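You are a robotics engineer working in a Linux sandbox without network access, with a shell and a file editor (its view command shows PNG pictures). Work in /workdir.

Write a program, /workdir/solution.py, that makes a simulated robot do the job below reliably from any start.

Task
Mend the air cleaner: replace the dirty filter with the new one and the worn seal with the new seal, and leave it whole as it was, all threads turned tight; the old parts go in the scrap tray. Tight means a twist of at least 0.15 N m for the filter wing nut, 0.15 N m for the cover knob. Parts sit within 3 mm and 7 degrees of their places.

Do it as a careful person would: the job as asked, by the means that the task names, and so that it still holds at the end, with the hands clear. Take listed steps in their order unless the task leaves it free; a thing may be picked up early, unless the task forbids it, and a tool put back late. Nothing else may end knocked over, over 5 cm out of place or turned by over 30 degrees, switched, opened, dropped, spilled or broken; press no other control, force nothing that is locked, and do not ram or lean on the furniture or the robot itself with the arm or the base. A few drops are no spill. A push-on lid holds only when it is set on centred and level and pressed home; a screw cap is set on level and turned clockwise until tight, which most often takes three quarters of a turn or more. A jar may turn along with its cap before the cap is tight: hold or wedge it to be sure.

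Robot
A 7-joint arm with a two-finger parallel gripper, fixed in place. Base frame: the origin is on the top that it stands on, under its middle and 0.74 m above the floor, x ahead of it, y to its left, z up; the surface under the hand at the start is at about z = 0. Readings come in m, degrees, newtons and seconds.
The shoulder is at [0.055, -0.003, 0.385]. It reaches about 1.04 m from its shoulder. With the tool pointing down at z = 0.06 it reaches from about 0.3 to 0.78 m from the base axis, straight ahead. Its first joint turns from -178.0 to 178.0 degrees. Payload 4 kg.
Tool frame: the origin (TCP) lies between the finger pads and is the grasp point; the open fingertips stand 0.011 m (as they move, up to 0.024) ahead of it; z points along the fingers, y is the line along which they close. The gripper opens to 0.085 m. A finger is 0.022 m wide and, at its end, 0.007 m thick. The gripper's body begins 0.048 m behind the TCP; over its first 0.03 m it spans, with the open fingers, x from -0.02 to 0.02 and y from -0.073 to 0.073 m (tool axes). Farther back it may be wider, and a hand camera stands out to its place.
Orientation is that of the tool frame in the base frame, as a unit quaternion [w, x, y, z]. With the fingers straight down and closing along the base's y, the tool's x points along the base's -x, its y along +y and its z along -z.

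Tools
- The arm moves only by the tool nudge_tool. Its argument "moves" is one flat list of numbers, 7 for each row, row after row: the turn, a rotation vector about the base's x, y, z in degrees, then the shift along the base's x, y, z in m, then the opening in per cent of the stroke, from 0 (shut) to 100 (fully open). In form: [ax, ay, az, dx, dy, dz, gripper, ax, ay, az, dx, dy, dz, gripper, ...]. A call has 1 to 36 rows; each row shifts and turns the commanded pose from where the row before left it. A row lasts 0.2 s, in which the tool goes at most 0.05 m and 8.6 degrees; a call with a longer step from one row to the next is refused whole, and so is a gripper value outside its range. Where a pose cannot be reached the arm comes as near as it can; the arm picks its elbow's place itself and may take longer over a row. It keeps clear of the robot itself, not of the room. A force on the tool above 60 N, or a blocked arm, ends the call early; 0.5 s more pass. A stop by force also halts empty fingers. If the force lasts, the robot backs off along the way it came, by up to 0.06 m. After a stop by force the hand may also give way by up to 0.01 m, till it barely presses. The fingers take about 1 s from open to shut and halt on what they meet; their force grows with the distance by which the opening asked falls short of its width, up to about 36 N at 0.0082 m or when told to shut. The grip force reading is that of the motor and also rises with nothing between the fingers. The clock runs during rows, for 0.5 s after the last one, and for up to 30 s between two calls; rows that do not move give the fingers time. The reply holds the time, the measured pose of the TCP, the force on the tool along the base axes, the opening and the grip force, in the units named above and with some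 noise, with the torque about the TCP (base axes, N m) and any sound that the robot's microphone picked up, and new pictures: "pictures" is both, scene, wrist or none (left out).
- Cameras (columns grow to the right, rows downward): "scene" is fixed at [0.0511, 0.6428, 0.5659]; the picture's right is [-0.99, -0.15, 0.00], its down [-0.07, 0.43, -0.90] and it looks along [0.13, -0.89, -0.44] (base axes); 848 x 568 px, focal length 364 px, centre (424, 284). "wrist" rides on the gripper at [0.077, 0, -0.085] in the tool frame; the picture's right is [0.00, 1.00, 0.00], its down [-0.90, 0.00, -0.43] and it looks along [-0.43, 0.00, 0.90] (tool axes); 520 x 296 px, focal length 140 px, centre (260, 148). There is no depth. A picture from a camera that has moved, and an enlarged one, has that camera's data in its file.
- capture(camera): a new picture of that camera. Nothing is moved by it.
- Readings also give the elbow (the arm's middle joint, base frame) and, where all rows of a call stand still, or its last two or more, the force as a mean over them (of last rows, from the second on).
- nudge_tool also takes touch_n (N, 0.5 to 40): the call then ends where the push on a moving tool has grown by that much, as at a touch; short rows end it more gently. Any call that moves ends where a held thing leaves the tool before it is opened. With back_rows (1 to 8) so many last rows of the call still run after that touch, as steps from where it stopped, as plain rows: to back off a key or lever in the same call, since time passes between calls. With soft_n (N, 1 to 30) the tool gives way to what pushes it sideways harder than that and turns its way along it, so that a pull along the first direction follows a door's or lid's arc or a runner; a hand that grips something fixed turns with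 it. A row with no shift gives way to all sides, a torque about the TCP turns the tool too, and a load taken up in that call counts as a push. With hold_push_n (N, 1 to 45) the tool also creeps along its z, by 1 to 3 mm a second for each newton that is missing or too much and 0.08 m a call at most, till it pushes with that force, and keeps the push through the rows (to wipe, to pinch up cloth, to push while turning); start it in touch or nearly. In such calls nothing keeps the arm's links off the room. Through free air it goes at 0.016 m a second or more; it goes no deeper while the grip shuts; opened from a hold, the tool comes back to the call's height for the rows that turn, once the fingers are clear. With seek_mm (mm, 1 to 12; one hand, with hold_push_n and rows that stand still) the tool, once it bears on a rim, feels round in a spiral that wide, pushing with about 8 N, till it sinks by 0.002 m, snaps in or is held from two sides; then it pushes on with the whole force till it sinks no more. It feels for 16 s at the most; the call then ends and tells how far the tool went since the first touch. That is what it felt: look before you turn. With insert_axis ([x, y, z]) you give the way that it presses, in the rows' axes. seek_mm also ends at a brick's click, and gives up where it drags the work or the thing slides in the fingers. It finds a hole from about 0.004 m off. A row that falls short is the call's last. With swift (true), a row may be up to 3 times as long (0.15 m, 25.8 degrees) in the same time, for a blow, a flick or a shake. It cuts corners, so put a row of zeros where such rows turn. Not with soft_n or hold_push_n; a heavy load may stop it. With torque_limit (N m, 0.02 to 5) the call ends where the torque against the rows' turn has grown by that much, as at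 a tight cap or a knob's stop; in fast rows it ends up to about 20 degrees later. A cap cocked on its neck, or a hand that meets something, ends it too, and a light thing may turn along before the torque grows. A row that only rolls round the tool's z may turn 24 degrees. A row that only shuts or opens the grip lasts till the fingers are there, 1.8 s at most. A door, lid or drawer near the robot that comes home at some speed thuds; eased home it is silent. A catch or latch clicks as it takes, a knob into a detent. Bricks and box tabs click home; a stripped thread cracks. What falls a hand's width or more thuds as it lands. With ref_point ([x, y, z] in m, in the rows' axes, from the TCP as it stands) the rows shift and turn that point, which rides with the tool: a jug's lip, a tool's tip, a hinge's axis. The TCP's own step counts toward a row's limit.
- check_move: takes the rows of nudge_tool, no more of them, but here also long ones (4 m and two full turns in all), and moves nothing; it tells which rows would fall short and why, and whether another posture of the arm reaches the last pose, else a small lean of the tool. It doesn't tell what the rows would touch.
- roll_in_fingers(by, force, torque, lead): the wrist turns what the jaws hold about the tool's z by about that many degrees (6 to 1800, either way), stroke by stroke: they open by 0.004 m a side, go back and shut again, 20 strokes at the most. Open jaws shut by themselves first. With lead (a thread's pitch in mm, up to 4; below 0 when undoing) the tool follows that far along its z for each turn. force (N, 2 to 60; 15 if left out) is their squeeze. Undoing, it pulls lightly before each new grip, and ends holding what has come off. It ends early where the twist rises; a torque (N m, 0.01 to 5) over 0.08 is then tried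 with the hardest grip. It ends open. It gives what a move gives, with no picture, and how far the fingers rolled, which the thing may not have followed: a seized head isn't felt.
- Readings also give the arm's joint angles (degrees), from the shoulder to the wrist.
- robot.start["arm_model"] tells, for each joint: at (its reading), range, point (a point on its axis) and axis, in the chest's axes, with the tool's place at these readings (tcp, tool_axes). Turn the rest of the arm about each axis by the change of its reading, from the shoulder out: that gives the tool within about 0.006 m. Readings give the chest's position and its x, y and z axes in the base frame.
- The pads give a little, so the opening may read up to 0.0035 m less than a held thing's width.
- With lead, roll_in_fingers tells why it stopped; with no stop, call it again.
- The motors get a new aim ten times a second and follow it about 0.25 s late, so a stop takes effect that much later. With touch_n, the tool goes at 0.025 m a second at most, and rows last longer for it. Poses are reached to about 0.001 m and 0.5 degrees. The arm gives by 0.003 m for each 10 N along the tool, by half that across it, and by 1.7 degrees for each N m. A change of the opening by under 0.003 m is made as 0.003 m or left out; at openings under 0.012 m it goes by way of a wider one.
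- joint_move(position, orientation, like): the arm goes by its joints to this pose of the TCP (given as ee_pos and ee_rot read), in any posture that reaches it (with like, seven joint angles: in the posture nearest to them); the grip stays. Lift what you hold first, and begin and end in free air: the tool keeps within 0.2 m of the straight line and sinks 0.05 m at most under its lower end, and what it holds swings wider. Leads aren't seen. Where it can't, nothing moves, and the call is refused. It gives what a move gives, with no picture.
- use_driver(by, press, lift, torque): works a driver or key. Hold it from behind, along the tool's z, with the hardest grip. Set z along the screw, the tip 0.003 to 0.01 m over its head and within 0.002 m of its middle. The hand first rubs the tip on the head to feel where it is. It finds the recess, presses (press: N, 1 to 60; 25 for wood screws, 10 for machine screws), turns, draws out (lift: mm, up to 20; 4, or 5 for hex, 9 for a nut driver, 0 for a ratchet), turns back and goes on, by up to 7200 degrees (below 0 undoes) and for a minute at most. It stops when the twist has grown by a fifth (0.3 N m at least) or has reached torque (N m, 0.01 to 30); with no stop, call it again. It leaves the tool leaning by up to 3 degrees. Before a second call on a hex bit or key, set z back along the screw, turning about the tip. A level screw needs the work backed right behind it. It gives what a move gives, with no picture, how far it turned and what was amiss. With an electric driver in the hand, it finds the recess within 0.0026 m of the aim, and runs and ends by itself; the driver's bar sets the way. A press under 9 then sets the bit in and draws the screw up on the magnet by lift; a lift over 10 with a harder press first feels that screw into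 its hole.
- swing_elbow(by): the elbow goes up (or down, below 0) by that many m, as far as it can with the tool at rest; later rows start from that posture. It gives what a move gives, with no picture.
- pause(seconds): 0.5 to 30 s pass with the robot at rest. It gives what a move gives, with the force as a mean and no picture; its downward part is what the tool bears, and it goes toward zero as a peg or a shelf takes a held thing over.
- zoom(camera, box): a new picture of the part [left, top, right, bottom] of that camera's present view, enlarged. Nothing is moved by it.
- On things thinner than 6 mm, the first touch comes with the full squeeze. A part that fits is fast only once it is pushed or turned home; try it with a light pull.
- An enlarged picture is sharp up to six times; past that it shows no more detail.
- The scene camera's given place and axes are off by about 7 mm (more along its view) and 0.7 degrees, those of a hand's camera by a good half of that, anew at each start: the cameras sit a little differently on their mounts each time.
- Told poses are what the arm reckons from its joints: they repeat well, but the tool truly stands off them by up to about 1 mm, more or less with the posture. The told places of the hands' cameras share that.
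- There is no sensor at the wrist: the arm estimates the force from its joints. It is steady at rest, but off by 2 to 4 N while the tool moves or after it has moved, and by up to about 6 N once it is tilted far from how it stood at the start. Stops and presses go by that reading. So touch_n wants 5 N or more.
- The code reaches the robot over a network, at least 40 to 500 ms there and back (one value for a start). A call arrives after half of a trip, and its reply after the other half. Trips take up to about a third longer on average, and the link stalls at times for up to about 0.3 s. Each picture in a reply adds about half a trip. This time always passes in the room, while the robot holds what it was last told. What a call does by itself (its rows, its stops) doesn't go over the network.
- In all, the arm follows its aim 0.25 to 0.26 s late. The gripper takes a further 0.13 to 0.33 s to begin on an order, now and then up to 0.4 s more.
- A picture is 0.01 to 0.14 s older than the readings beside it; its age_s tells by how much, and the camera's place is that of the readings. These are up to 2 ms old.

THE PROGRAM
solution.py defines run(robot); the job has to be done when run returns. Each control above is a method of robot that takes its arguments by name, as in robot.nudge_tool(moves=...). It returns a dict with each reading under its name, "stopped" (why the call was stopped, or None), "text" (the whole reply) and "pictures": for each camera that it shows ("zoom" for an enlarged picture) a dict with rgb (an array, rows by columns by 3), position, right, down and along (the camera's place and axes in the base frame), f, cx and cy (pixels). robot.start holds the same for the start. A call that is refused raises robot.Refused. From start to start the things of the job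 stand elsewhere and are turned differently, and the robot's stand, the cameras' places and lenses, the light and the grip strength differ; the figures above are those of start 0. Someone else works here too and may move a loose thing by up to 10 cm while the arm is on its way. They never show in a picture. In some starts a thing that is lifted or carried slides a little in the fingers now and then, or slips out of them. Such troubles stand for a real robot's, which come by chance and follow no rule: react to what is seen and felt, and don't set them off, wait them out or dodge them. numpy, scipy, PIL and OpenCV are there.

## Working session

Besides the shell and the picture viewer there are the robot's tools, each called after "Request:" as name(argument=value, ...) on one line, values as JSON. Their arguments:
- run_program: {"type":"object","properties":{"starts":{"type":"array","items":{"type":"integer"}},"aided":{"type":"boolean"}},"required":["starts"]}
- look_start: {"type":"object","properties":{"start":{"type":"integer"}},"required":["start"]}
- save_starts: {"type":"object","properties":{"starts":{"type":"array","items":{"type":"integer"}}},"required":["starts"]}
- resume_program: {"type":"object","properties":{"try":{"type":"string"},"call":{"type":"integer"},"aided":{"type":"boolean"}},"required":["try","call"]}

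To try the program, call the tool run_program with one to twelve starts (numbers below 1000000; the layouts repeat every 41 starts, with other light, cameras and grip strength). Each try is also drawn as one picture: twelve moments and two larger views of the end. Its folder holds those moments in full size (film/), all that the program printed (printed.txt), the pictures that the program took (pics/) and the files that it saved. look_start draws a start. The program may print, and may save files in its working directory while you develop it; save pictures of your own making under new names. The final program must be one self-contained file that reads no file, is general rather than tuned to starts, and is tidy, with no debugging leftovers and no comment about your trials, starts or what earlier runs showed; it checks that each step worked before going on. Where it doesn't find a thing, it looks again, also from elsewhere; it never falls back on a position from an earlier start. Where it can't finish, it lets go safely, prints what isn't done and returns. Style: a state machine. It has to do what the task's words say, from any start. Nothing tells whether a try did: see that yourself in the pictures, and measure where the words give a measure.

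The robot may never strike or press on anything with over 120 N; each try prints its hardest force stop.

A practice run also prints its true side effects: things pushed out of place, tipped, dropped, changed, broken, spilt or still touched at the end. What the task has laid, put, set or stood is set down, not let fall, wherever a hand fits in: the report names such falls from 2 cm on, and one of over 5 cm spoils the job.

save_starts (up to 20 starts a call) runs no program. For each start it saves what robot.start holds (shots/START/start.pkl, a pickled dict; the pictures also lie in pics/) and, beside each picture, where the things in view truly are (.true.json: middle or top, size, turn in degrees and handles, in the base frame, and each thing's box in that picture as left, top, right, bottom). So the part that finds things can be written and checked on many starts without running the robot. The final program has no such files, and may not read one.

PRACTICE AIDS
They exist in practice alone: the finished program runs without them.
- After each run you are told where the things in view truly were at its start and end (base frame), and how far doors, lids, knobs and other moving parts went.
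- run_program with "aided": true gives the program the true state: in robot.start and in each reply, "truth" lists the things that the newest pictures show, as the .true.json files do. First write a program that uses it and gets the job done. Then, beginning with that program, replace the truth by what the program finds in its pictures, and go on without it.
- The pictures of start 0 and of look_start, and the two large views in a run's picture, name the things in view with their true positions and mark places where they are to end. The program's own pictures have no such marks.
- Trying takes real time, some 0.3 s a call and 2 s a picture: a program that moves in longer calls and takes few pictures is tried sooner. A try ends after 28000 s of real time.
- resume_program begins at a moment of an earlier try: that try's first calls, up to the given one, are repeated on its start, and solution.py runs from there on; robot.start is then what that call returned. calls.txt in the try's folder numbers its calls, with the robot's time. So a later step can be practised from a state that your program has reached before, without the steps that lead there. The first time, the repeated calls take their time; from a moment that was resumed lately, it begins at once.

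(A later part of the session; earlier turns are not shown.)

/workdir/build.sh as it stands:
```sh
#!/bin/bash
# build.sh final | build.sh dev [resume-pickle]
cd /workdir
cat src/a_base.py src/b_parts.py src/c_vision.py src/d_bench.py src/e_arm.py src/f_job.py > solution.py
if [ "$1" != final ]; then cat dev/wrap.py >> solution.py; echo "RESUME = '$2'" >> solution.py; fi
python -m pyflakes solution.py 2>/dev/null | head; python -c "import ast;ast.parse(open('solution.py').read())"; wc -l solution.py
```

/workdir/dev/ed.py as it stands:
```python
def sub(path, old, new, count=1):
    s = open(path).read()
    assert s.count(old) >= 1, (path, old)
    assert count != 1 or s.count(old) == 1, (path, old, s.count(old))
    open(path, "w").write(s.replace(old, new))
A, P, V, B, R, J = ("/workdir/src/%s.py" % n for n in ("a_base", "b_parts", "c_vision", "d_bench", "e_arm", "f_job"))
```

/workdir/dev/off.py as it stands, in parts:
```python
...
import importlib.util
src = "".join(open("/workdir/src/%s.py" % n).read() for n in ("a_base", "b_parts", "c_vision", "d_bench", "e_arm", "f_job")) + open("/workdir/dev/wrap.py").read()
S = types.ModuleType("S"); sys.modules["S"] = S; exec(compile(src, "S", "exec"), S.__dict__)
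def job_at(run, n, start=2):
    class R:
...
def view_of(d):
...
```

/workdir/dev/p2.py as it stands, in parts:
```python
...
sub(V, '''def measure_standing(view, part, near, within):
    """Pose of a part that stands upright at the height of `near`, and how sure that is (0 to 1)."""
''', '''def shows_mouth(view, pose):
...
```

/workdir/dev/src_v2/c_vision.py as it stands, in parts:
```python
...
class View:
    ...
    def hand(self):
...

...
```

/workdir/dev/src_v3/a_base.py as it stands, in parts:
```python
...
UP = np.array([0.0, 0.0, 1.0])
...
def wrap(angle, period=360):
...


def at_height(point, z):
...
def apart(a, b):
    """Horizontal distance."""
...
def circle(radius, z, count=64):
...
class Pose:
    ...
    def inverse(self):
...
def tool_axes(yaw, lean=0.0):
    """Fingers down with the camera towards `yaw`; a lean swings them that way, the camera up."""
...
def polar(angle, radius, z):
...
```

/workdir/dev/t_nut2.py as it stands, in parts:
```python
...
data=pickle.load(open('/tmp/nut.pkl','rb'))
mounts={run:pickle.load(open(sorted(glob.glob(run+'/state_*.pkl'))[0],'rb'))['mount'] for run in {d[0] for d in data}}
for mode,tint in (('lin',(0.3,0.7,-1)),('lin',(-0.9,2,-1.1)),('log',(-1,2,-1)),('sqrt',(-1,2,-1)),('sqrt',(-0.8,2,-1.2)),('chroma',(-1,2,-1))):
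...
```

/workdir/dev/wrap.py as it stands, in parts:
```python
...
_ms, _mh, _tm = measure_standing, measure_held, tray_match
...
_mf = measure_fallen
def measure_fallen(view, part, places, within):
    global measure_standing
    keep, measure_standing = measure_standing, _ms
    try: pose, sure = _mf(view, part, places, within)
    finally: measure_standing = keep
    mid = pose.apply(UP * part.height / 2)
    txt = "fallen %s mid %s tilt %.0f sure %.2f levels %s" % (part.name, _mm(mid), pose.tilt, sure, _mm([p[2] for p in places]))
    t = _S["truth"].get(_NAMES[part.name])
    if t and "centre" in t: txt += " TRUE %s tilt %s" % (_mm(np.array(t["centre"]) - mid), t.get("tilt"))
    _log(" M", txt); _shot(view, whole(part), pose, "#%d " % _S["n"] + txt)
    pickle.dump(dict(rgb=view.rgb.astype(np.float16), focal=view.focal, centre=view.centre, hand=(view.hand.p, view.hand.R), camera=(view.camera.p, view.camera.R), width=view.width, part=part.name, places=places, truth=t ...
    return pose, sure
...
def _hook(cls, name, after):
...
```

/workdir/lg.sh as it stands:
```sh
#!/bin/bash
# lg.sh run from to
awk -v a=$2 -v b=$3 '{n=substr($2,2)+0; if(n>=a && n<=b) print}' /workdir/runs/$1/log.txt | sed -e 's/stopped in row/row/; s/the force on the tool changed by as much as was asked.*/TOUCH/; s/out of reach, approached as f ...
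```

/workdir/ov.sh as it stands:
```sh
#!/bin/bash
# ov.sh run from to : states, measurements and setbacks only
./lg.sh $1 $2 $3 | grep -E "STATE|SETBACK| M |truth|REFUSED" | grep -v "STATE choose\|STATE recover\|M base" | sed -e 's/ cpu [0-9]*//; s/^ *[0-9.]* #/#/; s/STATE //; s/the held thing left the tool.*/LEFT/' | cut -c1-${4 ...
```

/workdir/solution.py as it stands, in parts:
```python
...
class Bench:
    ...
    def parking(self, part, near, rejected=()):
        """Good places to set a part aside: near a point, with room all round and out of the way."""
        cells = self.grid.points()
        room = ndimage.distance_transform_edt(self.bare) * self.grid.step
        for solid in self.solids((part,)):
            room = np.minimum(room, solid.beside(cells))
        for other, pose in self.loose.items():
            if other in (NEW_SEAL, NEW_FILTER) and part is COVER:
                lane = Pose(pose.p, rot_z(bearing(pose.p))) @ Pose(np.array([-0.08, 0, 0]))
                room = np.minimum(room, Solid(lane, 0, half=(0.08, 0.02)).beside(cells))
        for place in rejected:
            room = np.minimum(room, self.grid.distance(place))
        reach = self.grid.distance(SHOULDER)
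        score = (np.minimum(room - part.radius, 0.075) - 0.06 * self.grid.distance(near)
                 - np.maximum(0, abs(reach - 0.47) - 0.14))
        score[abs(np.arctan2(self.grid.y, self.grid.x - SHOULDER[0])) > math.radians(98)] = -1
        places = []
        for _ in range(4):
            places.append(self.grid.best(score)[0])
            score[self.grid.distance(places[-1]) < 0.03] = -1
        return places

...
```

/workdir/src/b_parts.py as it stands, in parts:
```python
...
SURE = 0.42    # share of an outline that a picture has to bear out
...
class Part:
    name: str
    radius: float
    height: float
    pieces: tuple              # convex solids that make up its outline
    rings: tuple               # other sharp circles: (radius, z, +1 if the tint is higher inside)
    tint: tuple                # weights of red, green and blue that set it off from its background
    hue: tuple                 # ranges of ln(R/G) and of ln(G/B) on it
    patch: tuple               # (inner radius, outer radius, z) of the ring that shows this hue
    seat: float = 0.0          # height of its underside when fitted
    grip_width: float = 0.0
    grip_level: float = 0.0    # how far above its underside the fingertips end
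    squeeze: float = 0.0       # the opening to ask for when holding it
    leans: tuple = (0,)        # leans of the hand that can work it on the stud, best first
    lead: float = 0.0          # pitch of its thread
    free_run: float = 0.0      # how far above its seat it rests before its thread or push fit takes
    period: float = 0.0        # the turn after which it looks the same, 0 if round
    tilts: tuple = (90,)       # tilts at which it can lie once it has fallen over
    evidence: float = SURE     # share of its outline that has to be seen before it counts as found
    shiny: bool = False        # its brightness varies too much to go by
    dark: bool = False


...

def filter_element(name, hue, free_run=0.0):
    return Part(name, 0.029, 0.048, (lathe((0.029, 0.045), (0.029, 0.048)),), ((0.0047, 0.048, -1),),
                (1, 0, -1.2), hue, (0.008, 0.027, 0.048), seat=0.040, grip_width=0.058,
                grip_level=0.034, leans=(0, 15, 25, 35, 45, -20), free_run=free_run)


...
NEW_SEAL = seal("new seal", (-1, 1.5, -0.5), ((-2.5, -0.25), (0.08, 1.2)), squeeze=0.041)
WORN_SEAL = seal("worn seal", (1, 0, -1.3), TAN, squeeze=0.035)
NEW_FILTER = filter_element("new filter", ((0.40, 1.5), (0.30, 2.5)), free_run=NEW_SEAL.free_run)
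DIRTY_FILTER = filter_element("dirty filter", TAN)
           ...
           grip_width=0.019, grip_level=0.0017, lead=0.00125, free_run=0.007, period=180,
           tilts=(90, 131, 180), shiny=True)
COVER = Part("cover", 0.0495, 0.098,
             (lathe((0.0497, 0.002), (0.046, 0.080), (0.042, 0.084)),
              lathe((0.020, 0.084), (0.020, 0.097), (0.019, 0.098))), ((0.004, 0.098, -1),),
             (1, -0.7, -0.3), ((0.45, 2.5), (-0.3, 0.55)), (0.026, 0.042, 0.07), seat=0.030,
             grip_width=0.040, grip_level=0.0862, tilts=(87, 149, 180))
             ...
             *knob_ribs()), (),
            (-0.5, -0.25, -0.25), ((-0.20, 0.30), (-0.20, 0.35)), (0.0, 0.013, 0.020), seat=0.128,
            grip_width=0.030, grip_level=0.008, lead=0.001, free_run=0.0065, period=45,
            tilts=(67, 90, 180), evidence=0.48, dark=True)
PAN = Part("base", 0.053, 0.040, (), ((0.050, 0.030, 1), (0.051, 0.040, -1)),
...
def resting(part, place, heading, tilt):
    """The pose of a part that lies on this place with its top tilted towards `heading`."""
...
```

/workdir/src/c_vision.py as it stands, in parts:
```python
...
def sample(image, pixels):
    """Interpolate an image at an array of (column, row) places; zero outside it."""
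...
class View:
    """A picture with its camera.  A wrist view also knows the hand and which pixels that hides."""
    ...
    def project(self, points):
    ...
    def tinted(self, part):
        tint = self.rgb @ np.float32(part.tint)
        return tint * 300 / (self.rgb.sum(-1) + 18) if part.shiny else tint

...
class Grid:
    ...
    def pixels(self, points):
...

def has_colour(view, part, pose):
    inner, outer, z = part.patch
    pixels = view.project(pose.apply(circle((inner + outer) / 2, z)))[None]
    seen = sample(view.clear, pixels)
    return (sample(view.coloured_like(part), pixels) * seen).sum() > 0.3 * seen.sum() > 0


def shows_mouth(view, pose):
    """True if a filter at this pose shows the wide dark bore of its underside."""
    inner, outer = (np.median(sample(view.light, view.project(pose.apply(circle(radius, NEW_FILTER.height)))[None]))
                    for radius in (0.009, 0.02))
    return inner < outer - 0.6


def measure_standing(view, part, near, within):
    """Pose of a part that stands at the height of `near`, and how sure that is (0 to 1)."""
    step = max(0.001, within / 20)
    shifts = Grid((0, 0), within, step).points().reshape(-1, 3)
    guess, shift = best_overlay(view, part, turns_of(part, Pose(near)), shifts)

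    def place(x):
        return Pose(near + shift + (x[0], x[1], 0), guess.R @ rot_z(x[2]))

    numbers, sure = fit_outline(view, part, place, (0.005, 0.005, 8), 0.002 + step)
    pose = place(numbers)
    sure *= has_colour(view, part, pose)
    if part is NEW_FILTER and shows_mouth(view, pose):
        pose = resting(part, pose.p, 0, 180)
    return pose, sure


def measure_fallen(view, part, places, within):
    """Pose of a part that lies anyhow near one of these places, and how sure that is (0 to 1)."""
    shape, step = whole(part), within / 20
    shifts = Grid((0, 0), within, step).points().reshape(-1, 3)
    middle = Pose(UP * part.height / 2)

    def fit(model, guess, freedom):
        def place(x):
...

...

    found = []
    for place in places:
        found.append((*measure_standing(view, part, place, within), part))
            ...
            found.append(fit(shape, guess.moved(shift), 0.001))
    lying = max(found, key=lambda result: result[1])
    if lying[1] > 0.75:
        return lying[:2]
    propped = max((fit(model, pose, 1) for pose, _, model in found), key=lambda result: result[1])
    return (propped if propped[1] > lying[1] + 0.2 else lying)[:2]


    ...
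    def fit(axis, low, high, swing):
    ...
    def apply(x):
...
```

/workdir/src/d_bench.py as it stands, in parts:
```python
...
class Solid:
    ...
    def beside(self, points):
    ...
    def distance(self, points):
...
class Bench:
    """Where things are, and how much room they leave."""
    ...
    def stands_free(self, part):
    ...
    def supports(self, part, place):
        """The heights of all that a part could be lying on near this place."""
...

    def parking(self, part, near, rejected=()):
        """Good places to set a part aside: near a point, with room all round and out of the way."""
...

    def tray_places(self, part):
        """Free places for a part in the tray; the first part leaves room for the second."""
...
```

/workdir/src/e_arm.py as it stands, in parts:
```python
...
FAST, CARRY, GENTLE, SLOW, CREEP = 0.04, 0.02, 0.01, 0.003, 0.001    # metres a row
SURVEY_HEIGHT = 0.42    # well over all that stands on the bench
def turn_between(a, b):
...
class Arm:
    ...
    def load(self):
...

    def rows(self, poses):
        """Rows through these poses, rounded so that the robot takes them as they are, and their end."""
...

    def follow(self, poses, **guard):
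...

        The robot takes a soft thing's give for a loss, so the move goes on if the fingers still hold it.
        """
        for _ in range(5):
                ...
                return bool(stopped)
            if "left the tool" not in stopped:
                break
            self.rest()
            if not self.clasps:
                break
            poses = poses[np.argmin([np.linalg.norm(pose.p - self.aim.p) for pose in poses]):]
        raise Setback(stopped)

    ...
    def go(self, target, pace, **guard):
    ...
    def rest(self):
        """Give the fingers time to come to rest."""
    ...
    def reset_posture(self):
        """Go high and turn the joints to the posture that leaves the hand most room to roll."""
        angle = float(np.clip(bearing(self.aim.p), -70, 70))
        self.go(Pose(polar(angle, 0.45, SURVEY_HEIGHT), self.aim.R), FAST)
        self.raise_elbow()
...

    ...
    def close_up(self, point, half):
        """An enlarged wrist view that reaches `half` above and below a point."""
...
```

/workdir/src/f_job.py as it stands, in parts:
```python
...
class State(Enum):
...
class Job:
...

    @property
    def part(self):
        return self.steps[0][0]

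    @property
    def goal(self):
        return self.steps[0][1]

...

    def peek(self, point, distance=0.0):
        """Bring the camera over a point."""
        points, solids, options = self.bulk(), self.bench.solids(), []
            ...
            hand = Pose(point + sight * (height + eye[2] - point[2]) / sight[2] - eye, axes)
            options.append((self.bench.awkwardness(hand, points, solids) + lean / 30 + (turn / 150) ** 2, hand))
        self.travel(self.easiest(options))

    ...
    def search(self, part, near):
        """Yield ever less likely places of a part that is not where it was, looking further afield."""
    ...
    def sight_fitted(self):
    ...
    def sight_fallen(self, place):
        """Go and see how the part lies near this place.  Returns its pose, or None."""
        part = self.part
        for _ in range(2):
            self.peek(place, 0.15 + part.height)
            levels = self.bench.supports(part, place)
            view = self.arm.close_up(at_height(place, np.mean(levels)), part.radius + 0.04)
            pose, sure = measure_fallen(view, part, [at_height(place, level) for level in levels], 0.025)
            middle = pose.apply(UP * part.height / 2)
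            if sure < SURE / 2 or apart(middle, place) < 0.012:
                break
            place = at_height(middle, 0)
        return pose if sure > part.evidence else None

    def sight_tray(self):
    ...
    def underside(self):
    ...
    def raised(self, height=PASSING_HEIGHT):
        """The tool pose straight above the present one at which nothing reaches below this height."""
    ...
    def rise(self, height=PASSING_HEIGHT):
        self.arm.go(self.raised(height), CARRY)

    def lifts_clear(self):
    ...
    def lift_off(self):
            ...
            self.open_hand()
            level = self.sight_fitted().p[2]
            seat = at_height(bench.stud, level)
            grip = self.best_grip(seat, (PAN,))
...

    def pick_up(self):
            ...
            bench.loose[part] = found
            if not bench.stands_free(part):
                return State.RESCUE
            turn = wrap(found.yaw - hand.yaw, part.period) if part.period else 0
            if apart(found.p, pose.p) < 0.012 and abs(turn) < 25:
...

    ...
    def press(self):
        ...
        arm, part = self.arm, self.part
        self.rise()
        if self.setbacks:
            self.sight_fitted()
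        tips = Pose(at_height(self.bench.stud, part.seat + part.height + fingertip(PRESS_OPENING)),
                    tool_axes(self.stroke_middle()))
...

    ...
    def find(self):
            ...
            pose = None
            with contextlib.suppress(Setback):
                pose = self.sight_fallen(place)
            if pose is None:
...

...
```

```bash
cd /workdir && ./lg.sh 046_start89 570 604 | cut -c1-130 | grep -v "check\|STATE" | tail -22; grep "check" runs/046_start89/log.txt | sed -n 3,4p | cut -c1-250; echo; ./lg.sh 046_start85 279 290 | cut -c1-140; echo; ./lg.sh 046_start85 376 381 | cut -c1-140; ./ov.sh 046_start90 213 245
```

```text
1125.3 #570 M fallen knob mid [572.2 -238.7 14.8] tilt 67 sure 0.54 levels [0.0] TRUE [0.8 -1.3 -1.8] tilt 67
1128.2 #571 n 1 [510.4 -210.1 186.2] yaw -24.8 lean -0.2 F [-0.9, 2.2, 2.1] T 0.26 w 52.5 ff 0 j -24 21 49 -17 
1128.2 #572 P [562.7 -237.8 28.0] rel 20 lean 30 cost 0.28
1131.1 #573 n 10 [563.2 -237.5 188.4] yaw -4.6 lean 29.6 F [-0.3, 2.1, 0.9] T 0.13 w 52.5 ff 0 j -28 32 7 -1 
1134.6 #574 n 14 [563.3 -238.0 70.5] yaw -4.7 lean 29.6 F [2.3, 2.5, 3.2] T -0.11 w 52.5 ff 0 j -11 30 -11 0 
1135.9 #575 n 3 [563.2 -238.1 70.8] yaw -5.1 lean 30.0 F [3.5, 2.6, 2.3] T -0.1 w 52.5 ff 0 j -11 30 -12 0 
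1137.4 #576 n 4 [562.5 -238.0 61.0] yaw -4.9 lean 29.9 F [1.0, 3.5, 4.0] T 0.12 w 52.5 ff 0 j -10 30 -13 0 
1139.9 #577 n 9 {'tn': 6} [562.4 -238.2 28.7] yaw -4.9 lean 29.9 F [2.1, 1.9, 2.9] T 0.11 w 52.5 ff 0 j -7 29 -17 1 
1141.6 #578 n 1 [562.3 -238.1 28.8] yaw -4.9 lean 29.9 F [1.9, 1.9, 3.2] T 0.11 w 29.7 ff 38 j -7 29 -17 1 
1144.7 #579 n 12 {'tn': 10} [562.9 -237.8 58.7] yaw -4.9 lean 29.9 F [3.1, 3.0, -1.0] T -0.12 w 29.7 ff 38 j -9 29 -14 0 
1144.7 #580 P [564.8 -216.9 26.8] rel -30 lean -35 cost 0.11
1146.8 #581 n 4 [562.4 -238.6 84.7] yaw -4.9 lean 29.9 F [1.3, 3.6, -0.2] T -0.2 w 29.7 ff 38 j -12 30 -10 0 
1152.1 #582 n 22 [564.1 -216.5 78.6] yaw -53.0 lean -34.9 F [-0.4, 1.0, 3.3] T 0.2 w 29.7 ff 38 j -17 2 100 -26 
1153.4 #583 n 3 [564.9 -217.1 77.0] yaw -53.1 lean -34.7 F [-2.2, 1.0, 2.1] T 0.1 w 29.7 ff 38 j -17 2 100 -26 
1154.9 #584 n 4 [564.7 -217.3 61.9] yaw -53.1 lean -34.7 F [-0.8, 1.0, 1.4] T 0.47 w 29.7 ff 38 j -17 2 99 -26 
1159.8 #585 n 26 {'tn': 6} [564.3 -217.3 28.5] yaw -53.1 lean -34.7 F [-0.1, 2.9, 4.5] T 0.42 w 29.7 ff 38 j -16 2 98 -25 row 21: 
1161.4 #586 n 9 {'tn': 6} [564.5 -217.5 28.4] yaw -53.1 lean -34.7 F [-0.2, 2.6, 4.0] T 0.42 w 29.7 ff 38 j -16 2 98 -25 row 5: TO
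1162.9 #587 n 1 [564.8 -216.5 28.6] yaw -52.8 lean -35.2 F [-0.9, 2.0, 1.9] T 0.28 w 50.2 ff 0 j -16 2 99 -25 
1165.0 #588 n 7 [577.8 -235.0 61.1] yaw -52.8 lean -35.2 F [-0.4, 3.2, 2.5] T 0.23 w 50.2 ff 0 j -15 2 113 -24 
1167.7 #589 n 9 [576.4 -233.6 188.3] yaw -52.9 lean -34.9 F [-2.3, 2.5, 0.3] T 0.01 w 50.2 ff 0 j -16 0 118 -27 
1167.7 #603 SETBACK find Setback no pose of the hand reaches the place
1167.7 #604 truth [0.558, -0.21, 0.012] 0 [0.0, 0.023] stud [ 0.3822 -0.3245 0. ]
 477.2 #224 STATE check wing nut cpu 8
 525.3 #252 STATE check dirty filter cpu 10

 638.1 #279 n 3 [-2.9 244.2 70.6] yaw 74.7 lean -29.8 F [0.3, -0.8, 0.5] T -0.18 w 44.8 ff 34 j -11 0 40 -18 
 638.1 #280 M held worn seal d[0.0 -0.5 -0.6] pitch 0.0 sure 0.50 TRUE [-0.4 1.3 0.5] tilt 0
 640.6 #281 n 4 [-2.1 243.7 59.3] yaw 74.7 lean -29.9 F [-0.4, -0.3, 1.2] T -0.25 w 44.8 ff 34 j -11 0 38 -18 
 643.3 #282 n 9 {'tn': 6} [-2.8 244.3 34.1] yaw 74.8 lean -29.8 F [-0.5, 0.7, 1.6] T -0.01 w 44.8 ff 34 j -10 0 35 -18 
 645.9 #283 n 8 {'tn': 5} [-2.6 244.3 30.8] yaw 74.7 lean -29.8 F [-0.8, 0.4, 1.3] T 0.08 w 44.8 ff 34 j -10 0 35 -18 row 8: TOUCH
 647.6 #284 n 1 [-2.6 244.3 30.8] yaw 74.7 lean -29.8 F [-0.9, 0.2, 0.9] T 0.09 w 60.8 ff 0 j -10 0 35 -18 
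 649.3 #285 n 5 [-2.3 244.3 76.7] yaw 74.7 lean -29.7 F [-2.0, -1.3, 0.4] T 0.03 w 60.8 ff 0 j -12 0 40 -19 oor 
 649.3 #285 SETBACK set_down Setback oorr as the arm can
 649.3 #286 truth [-0.003, 0.239, 0.009] 0 [0.004, 0.014] stud [0.1324 0.4513 0. ]
 649.3 #286 STATE recover worn seal cpu 16
 651.6 #287 n 1 [-2.3 244.1 76.2] yaw 74.7 lean -29.8 F [-2.0, -1.3, 0.3] T 0.04 w 76.8 ff 0 j -11 0 40 -19 
 654.1 #288 n 8 [-2.1 243.7 183.1] yaw 74.8 lean -29.7 F [-0.9, -0.6, -0.4] T -0.13 w 76.8 ff 0 j -14 -2 56 -19 
 654.1 #288 STATE choose worn seal cpu 16
 654.1 #288 STATE find worn seal cpu 16
 654.1 #289 P [61.2 225.6 320.0] rel 75 lean 0 cost 0.16
 656.2 #290 n 3 [-3.0 244.3 190.7] yaw 74.8 lean -29.9 F [-0.9, -1.2, 0.8] T -0.12 w 76.8 ff 0 j -14 -2 57 -20 

 844.6 #376 M wing nut [319.4 219.4 0.0] d[-0.0 0.6] yaw 18 sure 0.84 TRUE [1.6 -1.4 0.5] tilt 0
 847.8 #377 n 7 [319.3 219.6 48.6] yaw 17.8 lean -0.1 F [-1.1, -0.9, -0.7] T -0.04 w 54.0 ff 0 j 2 -14 6 -8 
 849.3 #378 n 3 [319.7 220.0 50.1] yaw 17.8 lean -0.0 F [-0.7, -1.1, -1.0] T -0.18 w 54.0 ff 0 j 2 -14 6 -8 
 851.6 #379 n 7 {'tn': 6} [319.5 219.7 26.5] yaw 17.8 lean -0.1 F [0.2, -0.9, -1.2] T -0.21 w 54.0 ff 0 j 1 -14 2 -7 
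 853.7 #380 n 1 [319.9 219.5 26.5] yaw 17.8 lean -0.1 F [0.3, -0.6, -1.1] T -0.06 w 0.0 ff 26 j 1 -14 2 -7 
 853.7 #380 SETBACK pick_up Setback the fingers missed the wing nut
 853.7 #381 truth [0.258, 0.209, 0.009] 0 [0.0, 0.017] stud [0.1323 0.4513 0. ]
 853.7 #381 STATE recover wing nut cpu 19
#213 SETBACK set_down Setback FORCED DROP: LEFT
#214 truth [0.241, 0.554, 0.039] 0 [0.03, 0.047] stud [0.2369 0.5899 0. ]
#216 find wing nut
#221 M spot wing nut [244.6 552.5] 0.79 [462.1 327.5] 0.28 [7.1 630.0] 0.28 TRUE [0.241, 0.554, 0.039]
#226 M fallen wing nut mid [239.8 551.8 16.5] tilt 180 sure 0.70 levels [8.0 30.0 88.0] TRUE [1.2 2.2 22.5] tilt 0
#226 rescue wing nut
#233 SETBACK rescue Setback there is no room to take the wing nut
#234 truth [0.241, 0.554, 0.039] 0 [0.03, 0.047] stud [0.2369 0.5899 0. ]
#235 find wing nut
#239 M wing nut [240.9 585.9 88.0] d[4.0 -4.0] yaw 55 sure 0.00 TRUE [0.1 -31.9 -57.5] tilt 0
#239 M wing nut [240.9 585.9 95.0] d[4.0 -4.0] yaw 45 sure 0.00 TRUE [0.1 -31.9 -64.5] tilt 0
#239 M fallen wing nut mid [240.9 585.9 96.5] tilt 0 sure 0.00 levels [88.0 95.0] TRUE [0.1 -31.9 -57.5] tilt 0
#241 M fallen wing nut mid [240.7 566.2 94.9] tilt 131 sure 0.27 levels [88.0] TRUE [0.3 -12.2 -55.9] tilt 0
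#244 M fallen wing nut mid [240.7 552.8 38.5] tilt 0 sure 0.44 levels [30.0 88.0] TRUE [0.3 1.2 0.5] tilt 0
#244 rescue wing nut
```

```bash
cd /workdir && python tile.py view/a.jpg 3 400 runs/046_start89/m0543* runs/046_start91/m0140* runs/046_start89/m0570* runs/046_start83/m012[0-9]* $(grep -l "fallen knob.*tilt 180$" runs/045*/log.txt | while read f; do d=$(dirname $f); n=$(grep "fallen knob.*TRUE \[-\?[0-2]\.[0-9] .*tilt 180$" $f | head -1 | awk '{print substr($2,2)}'); [ -n "$n" ] && ls $d/m$(printf %04d $n)*|head -1; done) | tail -1; ./ov.sh 046_start83 105 135 | grep -v "M knob"
```

```text
#105 SETBACK set_down Setback FORCED DROP: LEFT
#106 truth [0.089, -0.52, 0.061] 0 [0.05, 0.073] stud [ 0.2215 -0.4347 0. ]
#108 find knob
#112 M spot knob [17.3 -510.0] 1.75 [217.3 -567.5] 0.56 [164.8 -295.0] 0.43 TRUE [0.089, -0.52, 0.061]
#116 M fallen knob mid [14.7 -508.7 11.5] tilt 180 sure 0.94 levels [0.0] TRUE [74.3 -11.3 49.5] tilt 0
#116 rescue knob
#124 SETBACK rescue Setback the fingers missed the knob
#125 truth [0.089, -0.52, 0.061] 0 [0.05, 0.073] stud [ 0.2215 -0.4347 0. ]
#127 find knob
#132 M spot knob [-42.8 -523.7] 1.65 [209.7 -566.2] 0.57 [194.7 -381.2] 0.39 TRUE [0.089, -0.52, 0.061][ WARN:0@0.014] global loadsave.cpp:275 findDecoder imread_('runs/046_start83/m012[0-9]*'): can't open/read file: check file path/integrity
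Traceback (most recent call last):
  File "/workdir/tile.py", line 15, in <module>
    tile(sys.argv[4:],sys.argv[1],int(sys.argv[2]),int(sys.argv[3]) or None)
    ~~~~^^^^^^^^^^^^^^^^^^^^^^^^^^^^^^^^^^^^^^^^^^^^^^^^^^^^^^^^^^^^^^^^^^^^
  File "/workdir/tile.py", line 6, in tile
    if w: im=cv2.resize(im,(w,int(round(im.shape[0]*w/im.shape[1]))),interpolation=cv2.INTER_AREA if w<im.shape[1] else cv2.INTER_CUBIC)
                                        ^^^^^^^^
AttributeError: 'NoneType' object has no attribute 'shape'
```

View /workdir/view/a.jpg

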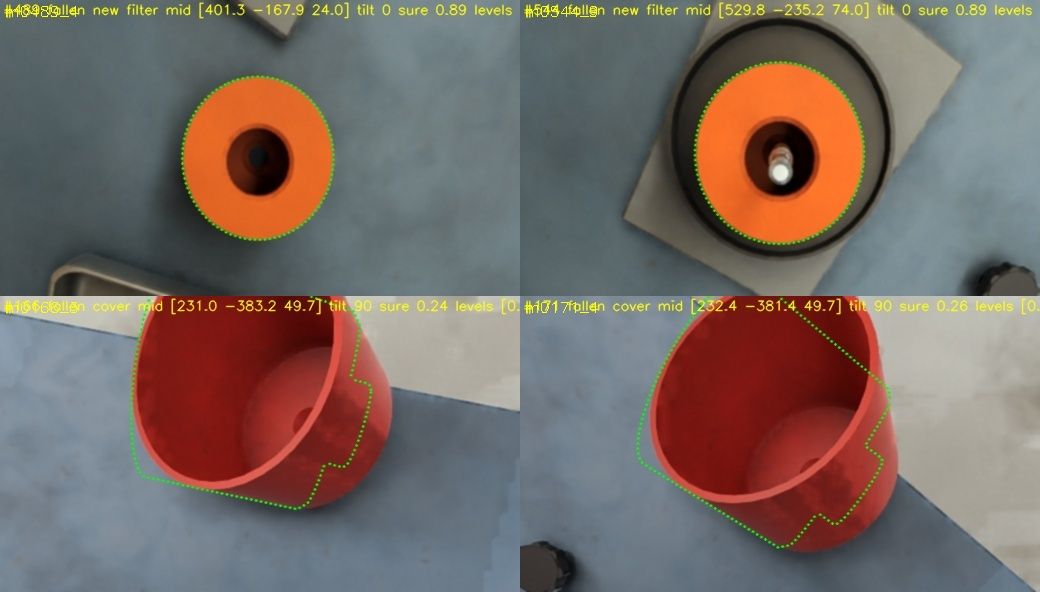

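```bash
cd /workdir && grep "\. check" runs/046_start89/log.txt | sed -n 1,3p | cut -c1-250; python tile.py view/a.jpg 3 400 runs/046_start89/m0543* runs/046_start91/m0140* runs/046_start89/m0570* runs/046_start83/m0116* $(grep -l "fallen knob.*tilt 180$" runs/045*/log.txt | while read f; do d=$(dirname $f); n=$(grep "fallen knob.*TRUE \[-\?[0-2]\.[0-9] .*tilt 180$" $f | head -1 | awk '{print substr($2,2)}'); [ -n "$n" ] && ls $d/m$(printf %04d $n)*|head -1; done | head -2)
```

```text
1167.7 #590   . check row 1 (row 1: joint 6 at its end (1 is at the shoulder); short by 0.007 m and 0.0 degrees; another posture of the arm reaches the last pose)
1167.7 #591   . check row 1 (row 1: joint 6 at its end (1 is at the shoulder); short by 0.007 m and 0.0 degrees; another posture of the arm reaches the last pose)
1167.7 #592   . check row 1 (row 1: joint 6 at its end (1 is at the shoulder); short by 0.007 m and 0.0 degrees; another posture of the arm reaches the last pose)
```

View /workdir/view/a.jpg

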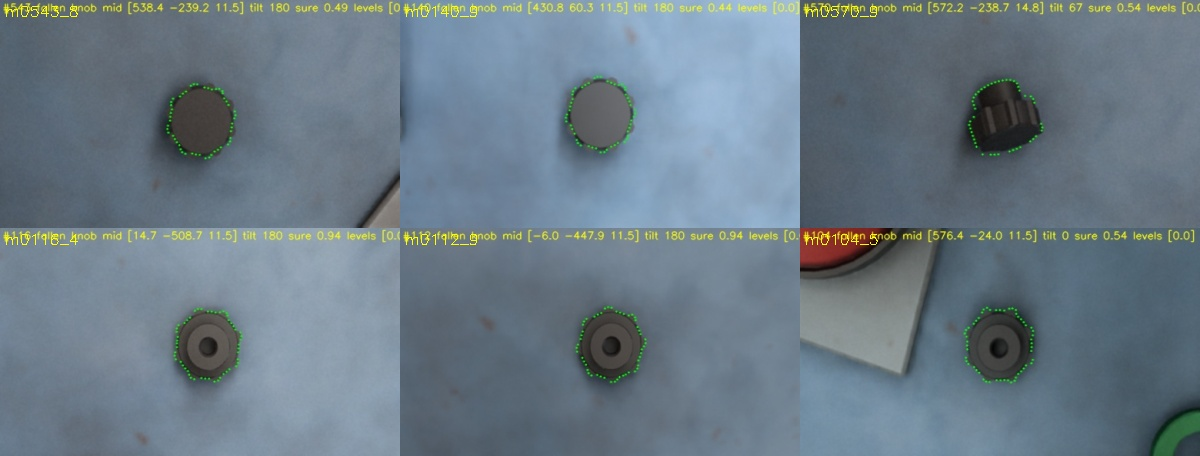

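```bash
cd /workdir && cat > /tmp/t3.py <<'E'
import sys; sys.path.insert(0,"/workdir/dev")
from off import *
import glob,time,collections
np=S.np; K=S.KNOB
old=S.View.tinted
def mk(a):
    def t(self,part): return a*self.rgb.min(-1)-self.rgb.max(-1)
    return t
D=[]
for f in sorted(glob.glob("/workdir/runs/04[256]*/*_*.pkl")):
    k=f.split("/")[-1].split("_")[0]
    if k not in("stand","held","fallen"): continue
    d=pickle.load(open(f,"rb"))
    if d["part"]!="knob" or not d["truth"]: continue
    c=np.array(d["truth"]["centre"]); tilt=d["truth"].get("tilt",0)
    if k=="stand":
        if S.apart(c,d["near"])>d["within"] or abs(c[2]-.0115-d["near"][2])>.002 or tilt>5: continue
        k+="_stud" if d["near"][2]>.1 else "_bench" if d["within"]>.01 else "_x"
    if k=="fallen":
        if S.apart(c,d["places"][0])>.02 or len(d["places"])>1: continue
    D.append((k,d,f))
print(collections.Counter(k for k,_,_ in D))
# hole test
H=collections.defaultdict(list)
for k,d,f in D:
    c=np.array(d["truth"]["centre"]); tilt=d["truth"].get("tilt",0)
    if 10<tilt<170: continue
    v=view_of(d)
    pose=S.Pose(c-S.UP*.0115)
    if k=="held": pose=v.hand@S.Pose(*d["expected"])
    i,o=(np.median(S.sample(v.light,v.project(pose.apply(S.circle(r,.023)))[None])) for r in (.0018,.0075))
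    H[k,tilt>90].append(round(float(i-o),2))
for k,x in H.items(): x=sorted(x); print(k,len(x),x[:4],x[-4:])
S.measure_standing=S._ms
for name,t in (("old",old),("0.4",mk(.4)),("0.7",mk(.7))):
    S.View.tinted=t; R=collections.defaultdict(list)
    for k,d,f in D[::2]+[x for x in D[1::2] if x[0]=="fallen"]:
        v=view_of(d); c=np.array(d["truth"]["centre"])
        if k=="held": pose,s=S._mh(v,K,S.Pose(*d["expected"]),d["fresh"]); pose=v.hand@pose
        elif k=="fallen": pose,s=S._mf(v,K,d["places"],.025)
        else: pose,s=S._ms(v,K,d["near"],d["within"])
        R[k].append((s,1e3*np.linalg.norm(pose.apply(S.UP*.0115)-c),abs(pose.tilt-d["truth"].get("tilt",0))>12))
    for k,r in R.items():
        r=np.array(r); print(name,k,len(r),"sure",np.percentile(r[:,0],[0,10,50]).round(2),"err",np.percentile(r[:,1],[50,90,100]).round(1),"wrong",int(r[:,2].sum()))
E
python /tmp/t3.py
```

```text
Counter({'held': 95, 'stand_stud': 58, 'stand_bench': 50, 'fallen': 44})
('held', False) 95 [-0.08, -0.04, -0.03, -0.03] [0.16, 0.16, 0.17, 0.17]
('stand_bench', False) 50 [-0.04, -0.03, -0.03, -0.02] [0.02, 0.02, 0.02, 0.03]
('stand_stud', False) 58 [-0.02, -0.02, -0.01, -0.01] [0.02, 0.02, 0.03, 0.03]
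('fallen', False) 26 [-0.01, -0.01, -0.01, -0.01] [0.01, 0.01, 0.01, 0.02]
('fallen', True) 7 [-0.67, -0.64, -0.62, -0.58] [-0.58, -0.58, -0.56, -0.53]
old held 49 sure [0.38 0.42 0.62] err [1.1 2.  2.4] wrong 0
old stand_bench 37 sure [0.88 0.93 0.97] err [0.9 1.4 2. ] wrong 0
old fallen 44 sure [0.32 0.5  0.68] err [1.2 2.6 7.2] wrong 10
old stand_stud 17 sure [0.85 0.86 0.91] err [0.9 1.3 1.8] wrong 0
0.4 held 49 sure [0.39 0.43 0.62] err [1.2 1.7 2.4] wrong 0
0.4 stand_bench 37 sure [0.88 0.93 0.97] err [0.9 1.5 2. ] wrong 0
0.4 fallen 44 sure [0.51 0.58 0.84] err [ 1.2  4.3 13.5] wrong 3
0.4 stand_stud 17 sure [0.87 0.91 0.96] err [0.9 1.3 1.8] wrong 0
0.7 held 49 sure [0.39 0.44 0.62] err [1.1 1.8 2.4] wrong 0
0.7 stand_bench 37 sure [0.68 0.89 0.95] err [0.9 1.5 2. ] wrong 0
0.7 fallen 44 sure [0.49 0.54 0.91] err [ 1.5  9.9 15.5] wrong 8
0.7 stand_stud 17 sure [0.91 0.94 0.96] err [0.9 1.3 1.8] wrong 0
```

```bash
cd /workdir && cat > dev/p4.py <<'E'
from ed import *
sub(V, '''def shows_mouth(view, pose):
    """True if a filter at this pose shows the wide dark bore of its underside."""
    inner, outer = (np.median(sample(view.light, view.project(pose.apply(circle(radius, NEW_FILTER.height)))[None]))
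                    for radius in (0.009, 0.02))
    return inner < outer - 0.6


''', '')
sub(V, '''def has_colour(view, part, pose):
    inner, outer, z = part.patch
''', '''def looks_right(view, part, pose):
    """True if the part's colour shows at this pose, and the bore of its underside just if that faces up."""
    if part.mouth and not 25 < pose.tilt < 155:
        rings = np.array([circle(radius, part.height * (pose.tilt < 90)) for radius in part.mouth])
        bore, face = np.median(sample(view.light, view.project(pose.apply(rings))), 1)
        if (bore < face - 0.3) != (pose.tilt > 90):
            return False
    inner, outer, z = part.patch
''')
sub(V, '''    pose = place(numbers)
    sure *= has_colour(view, part, pose)
    if part is NEW_FILTER and shows_mouth(view, pose):
        pose = resting(part, pose.p, 0, 180)
    return pose, sure
''', '''    return place(numbers), sure * looks_right(view, part, place(numbers))
''')
sub(V, "has_colour(", "looks_right(", 0)
sub(V, '"""Pose of a part that stands at the height of', '"""Pose of a part that stands upright at the height of')
sub(V, '''        tint = self.rgb @ np.float32(part.tint)
''', '''        if part.dark:
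            return 0.4 * self.rgb.min(-1) - self.rgb.max(-1)
        tint = self.rgb @ np.float32(part.tint)
''')
sub(P, "    evidence: float", "    mouth: tuple = ()          # radii of a ring within a bore that only its underside has, and of one round it\n    evidence: float")
sub(P, "def filter_element(name, hue, free_run=0.0):", "def filter_element(name, hue, **more):")
sub(P, "leans=(0, 15, 25, 35, 45, -20), free_run=free_run)", "leans=(0, 15, 25, 35, 45, -20), **more)")
sub(P, "free_run=NEW_SEAL.free_run)", "free_run=NEW_SEAL.free_run,\n                            tilts=(90, 180), mouth=(0.009, 0.02))")
sub(P, "(-0.5, -0.25, -0.25), ((-0.20", "(), ((-0.20")
sub(P, "tilts=(67, 90, 180), evidence=0.48", "tilts=(67, 90, 180), mouth=(0.0018, 0.0075), evidence=0.48")
sub(P, "    dark: bool = False\n", "    dark: bool = False         # it is set off by being dark and grey, not by a tint\n")
sub(J, '''            if not bench.stands_free(part):
                return State.RESCUE
            turn =''', '''            turn =''')
E
cd dev && python p4.py && cd .. && cat > /tmp/t4.py <<'E'
import sys; sys.path.insert(0,"/workdir/dev")
from off import *
import glob,time,collections
np=S.np; K=S.KNOB
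def mk(a):
    def t(self,part): return a*self.rgb.min(-1)-self.rgb.max(-1)
    return t
D=[];F=[]
for f in sorted(glob.glob("/workdir/runs/04[0256]*/fallen_*.pkl")):
    d=pickle.load(open(f,"rb"))
    if d["part"]!="knob" or not d["truth"]: continue
    c=np.array(d["truth"]["centre"])
    d["places"]=[np.array([p[0],p[1],{0.015:0.008}.get(round(p[2],3),p[2])]) for p in d["places"]]
    if S.apart(c,d["places"][0])<.02 and min(abs(p[2]+.012-c[2]) for p in d["places"])<.006: D.append((d,f))
    elif S.apart(c,d["places"][0])>.1: F.append((d,f))
print(len(D),len(F))
S.measure_standing=S._ms
for a in (.2,.3,.4):
    S.View.tinted=mk(a); r=[]
    for d,f in D:
        v=view_of(d); c=np.array(d["truth"]["centre"]); pose,s=S._mf(v,K,d["places"],.025)
        e=1e3*np.linalg.norm(pose.apply(S.UP*.0115)-c); w=abs(pose.tilt-d["truth"].get("tilt",0))>12
        r.append((s,e,w))
        if w or e>4 or s<.5: print("   ",f[14:],"%.2f %.1f tilt %.0f"%(s,e,pose.tilt),d["truth"].get("tilt"))
    r=np.array(r); print(a,"sure",np.percentile(r[:,0],[0,10,50]).round(2),"err",np.percentile(r[:,1],[50,90,100]).round(1),"wrong",int(r[:,2].sum()))
    print("  false",sorted(round(float(S._mf(view_of(d),K,d["places"],.025)[1]),2) for d,f in F[::4])[-8:],flush=True)
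E
timeout 570 python /tmp/t4.py
```

```text
48 117
    045_start1/fallen_472.pkl 0.96 4.2 tilt 6 0
    045_start1/fallen_651.pkl 0.98 4.2 tilt 6 0
    045_start35/fallen_495.pkl 0.36 0.7 tilt 180 180
    046_start82/fallen_644.pkl 0.91 4.6 tilt 3 0
    046_start89/fallen_570.pkl 0.47 2.4 tilt 67 67
0.2 sure [0.36 0.55 0.81] err [1.3 3.8 4.6] wrong 0
  false [0.34, 0.34, 0.35, 0.35, 0.38, 0.4, 0.4, 0.46]
    045_start1/fallen_531.pkl 0.98 4.1 tilt 5 0
    045_start1/fallen_587.pkl 0.95 5.0 tilt 4 0
    045_start1/fallen_651.pkl 0.96 4.5 tilt 6 0
    045_start35/fallen_495.pkl 0.72 4.2 tilt 169 180
    045_start35/fallen_545.pkl 0.48 2.0 tilt 67 67
    045_start35/fallen_580.pkl 0.86 4.7 tilt 2 0
    045_start37/fallen_785.pkl 0.95 4.4 tilt 2 0
    045_start4/fallen_190.pkl 0.81 6.5 tilt 6 0
    046_start82/fallen_614.pkl 0.95 4.4 tilt 2 0
    046_start82/fallen_644.pkl 0.95 4.5 tilt 3 0
0.3 sure [0.48 0.55 0.86] err [1.4 4.4 6.5] wrong 0
  false [0.36, 0.36, 0.37, 0.37, 0.38, 0.39, 0.41, 0.42]
```

```bash
cd /workdir && cat > dev/p5.py <<'E'
from ed import *
sub(V, "0.4 * self.rgb.min(-1)", "0.3 * self.rgb.min(-1)")
sub(P, "evidence=0.48", "evidence=0.46")
sub(P, "tilts=(90, 131, 180), shiny", "tilts=(90, 131), shiny")
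sub(V, '''def measure_fallen(view, part, places, within):
    """Pose of a part that lies anyhow near one of these places, and how sure that is (0 to 1)."""
''', '''def measure_fallen(view, part, places, within, solids=()):
    """Pose of a part that lies anyhow near one of these places and in no solid, and how sure that is (0 to 1)."""
''')
sub(V, '''    found = []
    for place in places:''', '''    def loosen(pose, _, model):
        free, sure, _ = fit(model, pose, 1)
        change = pose.inverse() @ free
        return pose if change.tilt < 7 and np.linalg.norm((change @ middle).p - middle.p) < 0.007 else free, sure

    def best(results):
        return max(((pose, sure * all(solid.distance((pose @ middle).p) > -0.003 for solid in solids))
                    for pose, sure, *_ in results), key=lambda result: result[1])

    found = []
    for place in places:''')
sub(V, '''    lying = max(found, key=lambda result: result[1])
    if lying[1] > 0.75:
        return lying[:2]
    propped = max((fit(model, pose, 1) for pose, _, model in found), key=lambda result: result[1])
    return (propped if propped[1] > lying[1] + 0.2 else lying)[:2]
''', '''    lying = best(found)
    if lying[1] > 0.75:
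        return lying
    propped = best(loosen(*result) for result in found)
    return propped if propped[1] > lying[1] + 0.2 else lying
''')
sub(J, '''        """Go and see how the part lies near this place.  Returns its pose, or None."""
        part = self.part
        for _ in range(2):
            self.peek(place, 0.15 + part.height)
            levels = self.bench.supports(part, place)
            view = self.arm.close_up(at_height(place, np.mean(levels)), part.radius + 0.04)
            pose, sure = measure_fallen(view, part, [at_height(place, level) for level in levels], 0.025)
            middle = pose.apply(UP * part.height / 2)
            if sure < SURE / 2 or apart(middle, place) < 0.012:
                break
            place = at_height(middle, 0)
        return pose if sure > part.evidence else None
''', '''        """Go and see how the part lies near this place, twice if in doubt.  Returns its pose, or None."""
        part, found = self.part, []
        solids = [solid for solid in self.bench.solids((part,)) if solid.radius > part.radius]
        for lean in (0, 25):
            self.peek(place, 0.15 + part.height, lean)
            levels = self.bench.supports(part, place)
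            view = self.arm.close_up(at_height(place, np.mean(levels)), part.radius + 0.04)
            pose, sure = measure_fallen(view, part, [at_height(place, level) for level in levels], 0.025, solids)
            found.append((pose, sure))
            middle = pose.apply(UP * part.height / 2)
            if sure < SURE / 2 or (sure > 0.6 and apart(middle, place) < 0.012):
                break
            place = at_height(middle, 0)
        pose, sure = max(found, key=lambda result: result[1])
        return pose if sure > part.evidence else None
''')
sub(J, '''    def peek(self, point, distance=0.0):
        """Bring the camera over a point."""''', '''    def peek(self, point, distance=0.0, slant=0):
        """Bring the camera over a point, if it can be with the hand leaning by about `slant`."""''')
sub(J, "+ lean / 30 + (turn / 150) ** 2, hand))", "+ abs(lean - slant) / 30 + (turn / 150) ** 2,\n                            hand))")
sub(J, '''            level = self.sight_fitted().p[2]
''', '''            level = max(part.seat, self.sight_fitted().p[2] - 0.004)
''')
sub(J, '''        self.arm.go(self.raised(height), CARRY)
''', '''        """Go straight up as far as can be, and then out of a posture that leaves the joints no room."""
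        with contextlib.suppress(Setback):
            self.arm.go(self.raised(height), CARRY)
        if self.arm.cramped:
            self.arm.reset_posture()
''')
sub(J, '''        self.rise()
        if arm.wrist_reversed:
            arm.reset_posture()
''', '''        self.rise()
''')
sub(R, '''    def rows(self, poses):''', '''    @property
    def cramped(self):
        elbow, forearm, wrist, hand = self.reading["joint angles"][3:]
        return not (8 < elbow < 143 and 0 <= wrist < 110 and max(abs(forearm), abs(hand)) < 168)

    def rows(self, poses):''')
sub(R, "self.go(Pose(polar(angle, 0.45, SURVEY_HEIGHT), self.aim.R), FAST)", "with contextlib.suppress(Setback):\n            self.go(Pose(polar(angle, 0.45, SURVEY_HEIGHT), tool_axes(self.aim.yaw, 10)), FAST)")
sub(R, '''        The robot takes a soft thing's give for a loss, so the move goes on if the fingers still hold it.
''', '''        The move goes on after a row that fell short, and after a soft thing's give that the robot took for a loss.
''')
sub(R, '''            if "left the tool" not in stopped:
                break
            self.rest()
            if not self.clasps:
                break
            poses = poses[np.argmin([np.linalg.norm(pose.p - self.aim.p) for pose in poses]):]
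''', '''            if "left the tool" in stopped:
                self.rest()
            if not ("out of reach" in stopped or ("left the tool" in stopped and self.clasps)):
                break
            poses = poses[np.argmin([200 * np.linalg.norm(pose.p - self.aim.p)
                                     + np.linalg.norm(turn_between(pose, self.aim)) for pose in poses]):]
''')
sub("/workdir/dev/wrap.py", "def measure_fallen(view, part, places, within):", "def measure_fallen(view, part, places, within, solids=()):")
sub("/workdir/dev/wrap.py", "_mf(view, part, places, within)", "_mf(view, part, places, within, solids)")
E
cd dev && python p5.py && cd .. && ./build.sh dev && cat > /tmp/t5.py <<'E'
import sys; sys.path.insert(0,"/workdir/dev")
from off import *
import glob,re,inspect,textwrap
np=S.np
src=textwrap.dedent(open("/workdir/src/d_bench.py").read().split("    def parking")[1].split("    def tray_places")[0].join(["    def parking",""]))
runs=sorted(glob.glob("/workdir/runs/04[256]*"))
for room,w in ((".075",".06"),(".075",".15"),("(.055 if part is COVER else .075)",".15"),("(.045 if part is COVER else .07)",".2")):
    exec(src.replace("0.075",room).replace("0.06 *",w+" *"),S.__dict__); S.Bench.parking=S.parking; R=[]
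    for r in runs:
        ns=sorted(int(re.search(r"state_(\d+)",f).group(1)) for f in glob.glob(r+"/state_*.pkl"))
        if not ns: continue
        b=job_at(r.split("/")[-1],ns[0]).bench; row=[]
        for part in (S.KNOB,S.COVER,S.NUT):
            p=b.parking(part,b.stud)[0]; b.stack.remove(part)
            gap=min([s.beside(p) for s in b.solids()]+[S.sample((S.ndimage.distance_transform_edt(b.bare)*.01).astype(np.float32),b.grid.pixels(p[None,None]))[0,0]])-part.radius
            b.loose[part]=S.Pose(p); row+=[S.apart(p,b.stud),gap]
        R.append(row)
    R=np.array(R); print(room,w,len(R))
    for k,n in enumerate(("knob","cover","nut")): print("  ",n,"dist",np.percentile(R[:,2*k],[0,50,80,100]).round(2),"gap",np.percentile(R[:,2*k+1],[0,20,50]).round(3))
E
python /tmp/t5.py
```

```text
2089 solution.py
.075 .06 33
   knob dist [0.16 0.16 0.18 0.22] gap [0.075 0.075 0.076]
   cover dist [0.21 0.23 0.32 0.51] gap [0.057 0.074 0.076]
   nut dist [0.18 0.23 0.27 0.3 ] gap [0.061 0.076 0.077]
.075 .15 33
   knob dist [0.16 0.16 0.17 0.22] gap [0.068 0.075 0.076]
   cover dist [0.19 0.23 0.28 0.37] gap [0.043 0.072 0.076]
   nut dist [0.15 0.2  0.27 0.3 ] gap [0.06  0.069 0.076]
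(.055 if part is COVER else .075) .15 33
   knob dist [0.16 0.16 0.17 0.22] gap [0.068 0.075 0.076]
   cover dist [0.19 0.2  0.25 0.33] gap [0.043 0.055 0.056]
   nut dist [0.14 0.2  0.26 0.3 ] gap [0.053 0.066 0.076]
(.045 if part is COVER else .07) .2 33
   knob dist [0.15 0.15 0.16 0.18] gap [0.059 0.07  0.07 ]
   cover dist [0.15 0.19 0.22 0.3 ] gap [0.02  0.043 0.046]
   nut dist [0.14 0.19 0.23 0.28] gap [0.05 0.06 0.07]
```

```bash
cd /workdir && cat > dev/p6.py <<'E'
from ed import *
sub(B, "np.minimum(room - part.radius, 0.075) - 0.06 * self.grid.distance(near)", "np.minimum(room - part.radius, 0.055 if part is COVER else 0.075) - 0.15 * self.grid.distance(near)")
open("/workdir/dev/wrap.py","a").write('''UNTIL = 0
_hook(Job, "next_step", lambda s, r: s.steps.clear() if len(s.steps) <= UNTIL else None)
''')
E
cd dev && python p6.py; cd ..; for r in 045_start27 045_start33 045_start1 045_start34 045_start24 045_start37; do echo $r $(grep -B1 "STATE find" runs/$r/log.txt | grep "STATE choose" | awk '{print $2, $5, $6}' | head -5); done; ls runs/045_start27/state_1*; sed -n 158,162p runs/045_start27/calls.txt | cut -c1-100; ./lg.sh 045_start27 158 161 | cut -c1-80; ./build.sh dev /workdir/runs/045_start27/state_160.pkl; echo "UNTIL = 8" >> solution.py
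```

```text
045_start27 #95 knob cpu #129 knob cpu #159 cover cpu #195 cover cpu #287 cover cpu
045_start33 #121 cover cpu #198 wing nut #250 wing nut #283 wing nut #292 wing nut
045_start1 #129 cover cpu #162 cover cpu #363 new filter #397 wing nut #435 cover cpu
045_start34 #203 wing nut #232 new seal #264 new seal #276 wing nut #287 wing nut
045_start24 #131 cover cpu #322 new seal #355 new seal #528 cover cpu
045_start37 #122 cover cpu #320 new seal #355 new seal #381 new seal #402 new seal
runs/045_start27/state_106.pkl
runs/045_start27/state_129.pkl
runs/045_start27/state_141.pkl
runs/045_start27/state_159.pkl
runs/045_start27/state_183.pkl
runs/045_start27/state_195.pkl
158 367.2 s capture
159 369.7 s nudge_tool
160 370.1 s check_move
161 371.9 s nudge_tool
162 372.2 s zoom
 366.9 #158 truth [0.224, -0.376, 0.052] 149 [-0.026, 0.129] stud [ 0.5295 -0.27
 366.9 #158 STATE recover cover cpu 15
 369.7 #159 n 1 [376.8 -275.1 274.2] yaw -40.6 lean 0.4 F [2.9, -0.3, 0.7] T -0.
 369.7 #159 STATE choose cover cpu 15
 369.7 #159 STATE find cover cpu 15
 369.7 #160 P [329.8 -233.8 320.0] rel -0 lean 0 cost 0.00
 371.9 #161 n 4 [329.5 -233.7 320.5] yaw -41.1 lean 0.0 F [2.0, 1.9, 1.5] T -0.0
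2091 solution.py
```

```bash
cd /workdir && ./build.sh dev /workdir/runs/045_start27/state_159.pkl; echo "UNTIL = 8" >> solution.py
```

```text
2091 solution.py
```

Request:
resume_program(try="045_start27", call=159, aided=true)

```text
start 27: the program ran to its end; ended at 614 s after 120 calls; force stops 0; side effects: none; picture: runs/047_start27/film.png
truly, at the start (base frame, m): air cleaner base middle [0.529, -0.28, 0.069], turned -68.0 degrees; new seal middle [0.632, -0.565, 0.005], turned 131.0 degrees; new filter middle [0.633, -0.453, 0.024], turned 38.0 degrees; air cleaner cover middle [0.529, -0.28, 0.079], turned -68.0 degrees; cover knob middle [0.529, -0.28, 0.139], turned -68.0 degrees; scrap tray top [0.396, -0.085, 0.004], turned -45.0 degrees; scrap tray middle [0.396, -0.085, 0.015], turned -45.0 degrees
truly, at the end (base frame, m): air cleaner base middle [0.529, -0.28, 0.069], turned -68.0 degrees; new seal middle [0.632, -0.565, 0.005], turned 131.0 degrees; new filter middle [0.633, -0.454, 0.024], turned 38.0 degrees; air cleaner cover middle [0.266, -0.28, 0.049], turned 173.0 degrees; filter wing nut middle [0.529, -0.28, 0.096], turned -68.0 degrees; cover knob middle [0.38, -0.327, 0.012], turned -47.0 degrees; dirty filter middle [0.529, -0.28, 0.064], turned -68.0 degrees; scrap tray top [0.396, -0.085, 0.004], turned -45.0 degrees; scrap tray middle [0.396, -0.085, 0.015], turned -45.0 degrees
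t409 #178 rescue cover - r 2: the held thing left the tool; the comma
t454 #201 rescue cover - the fingers are stopped on their way round t
t502 #226 rescue cover - the fingers are stopped on their way round t
The air cleaner is mended.
```

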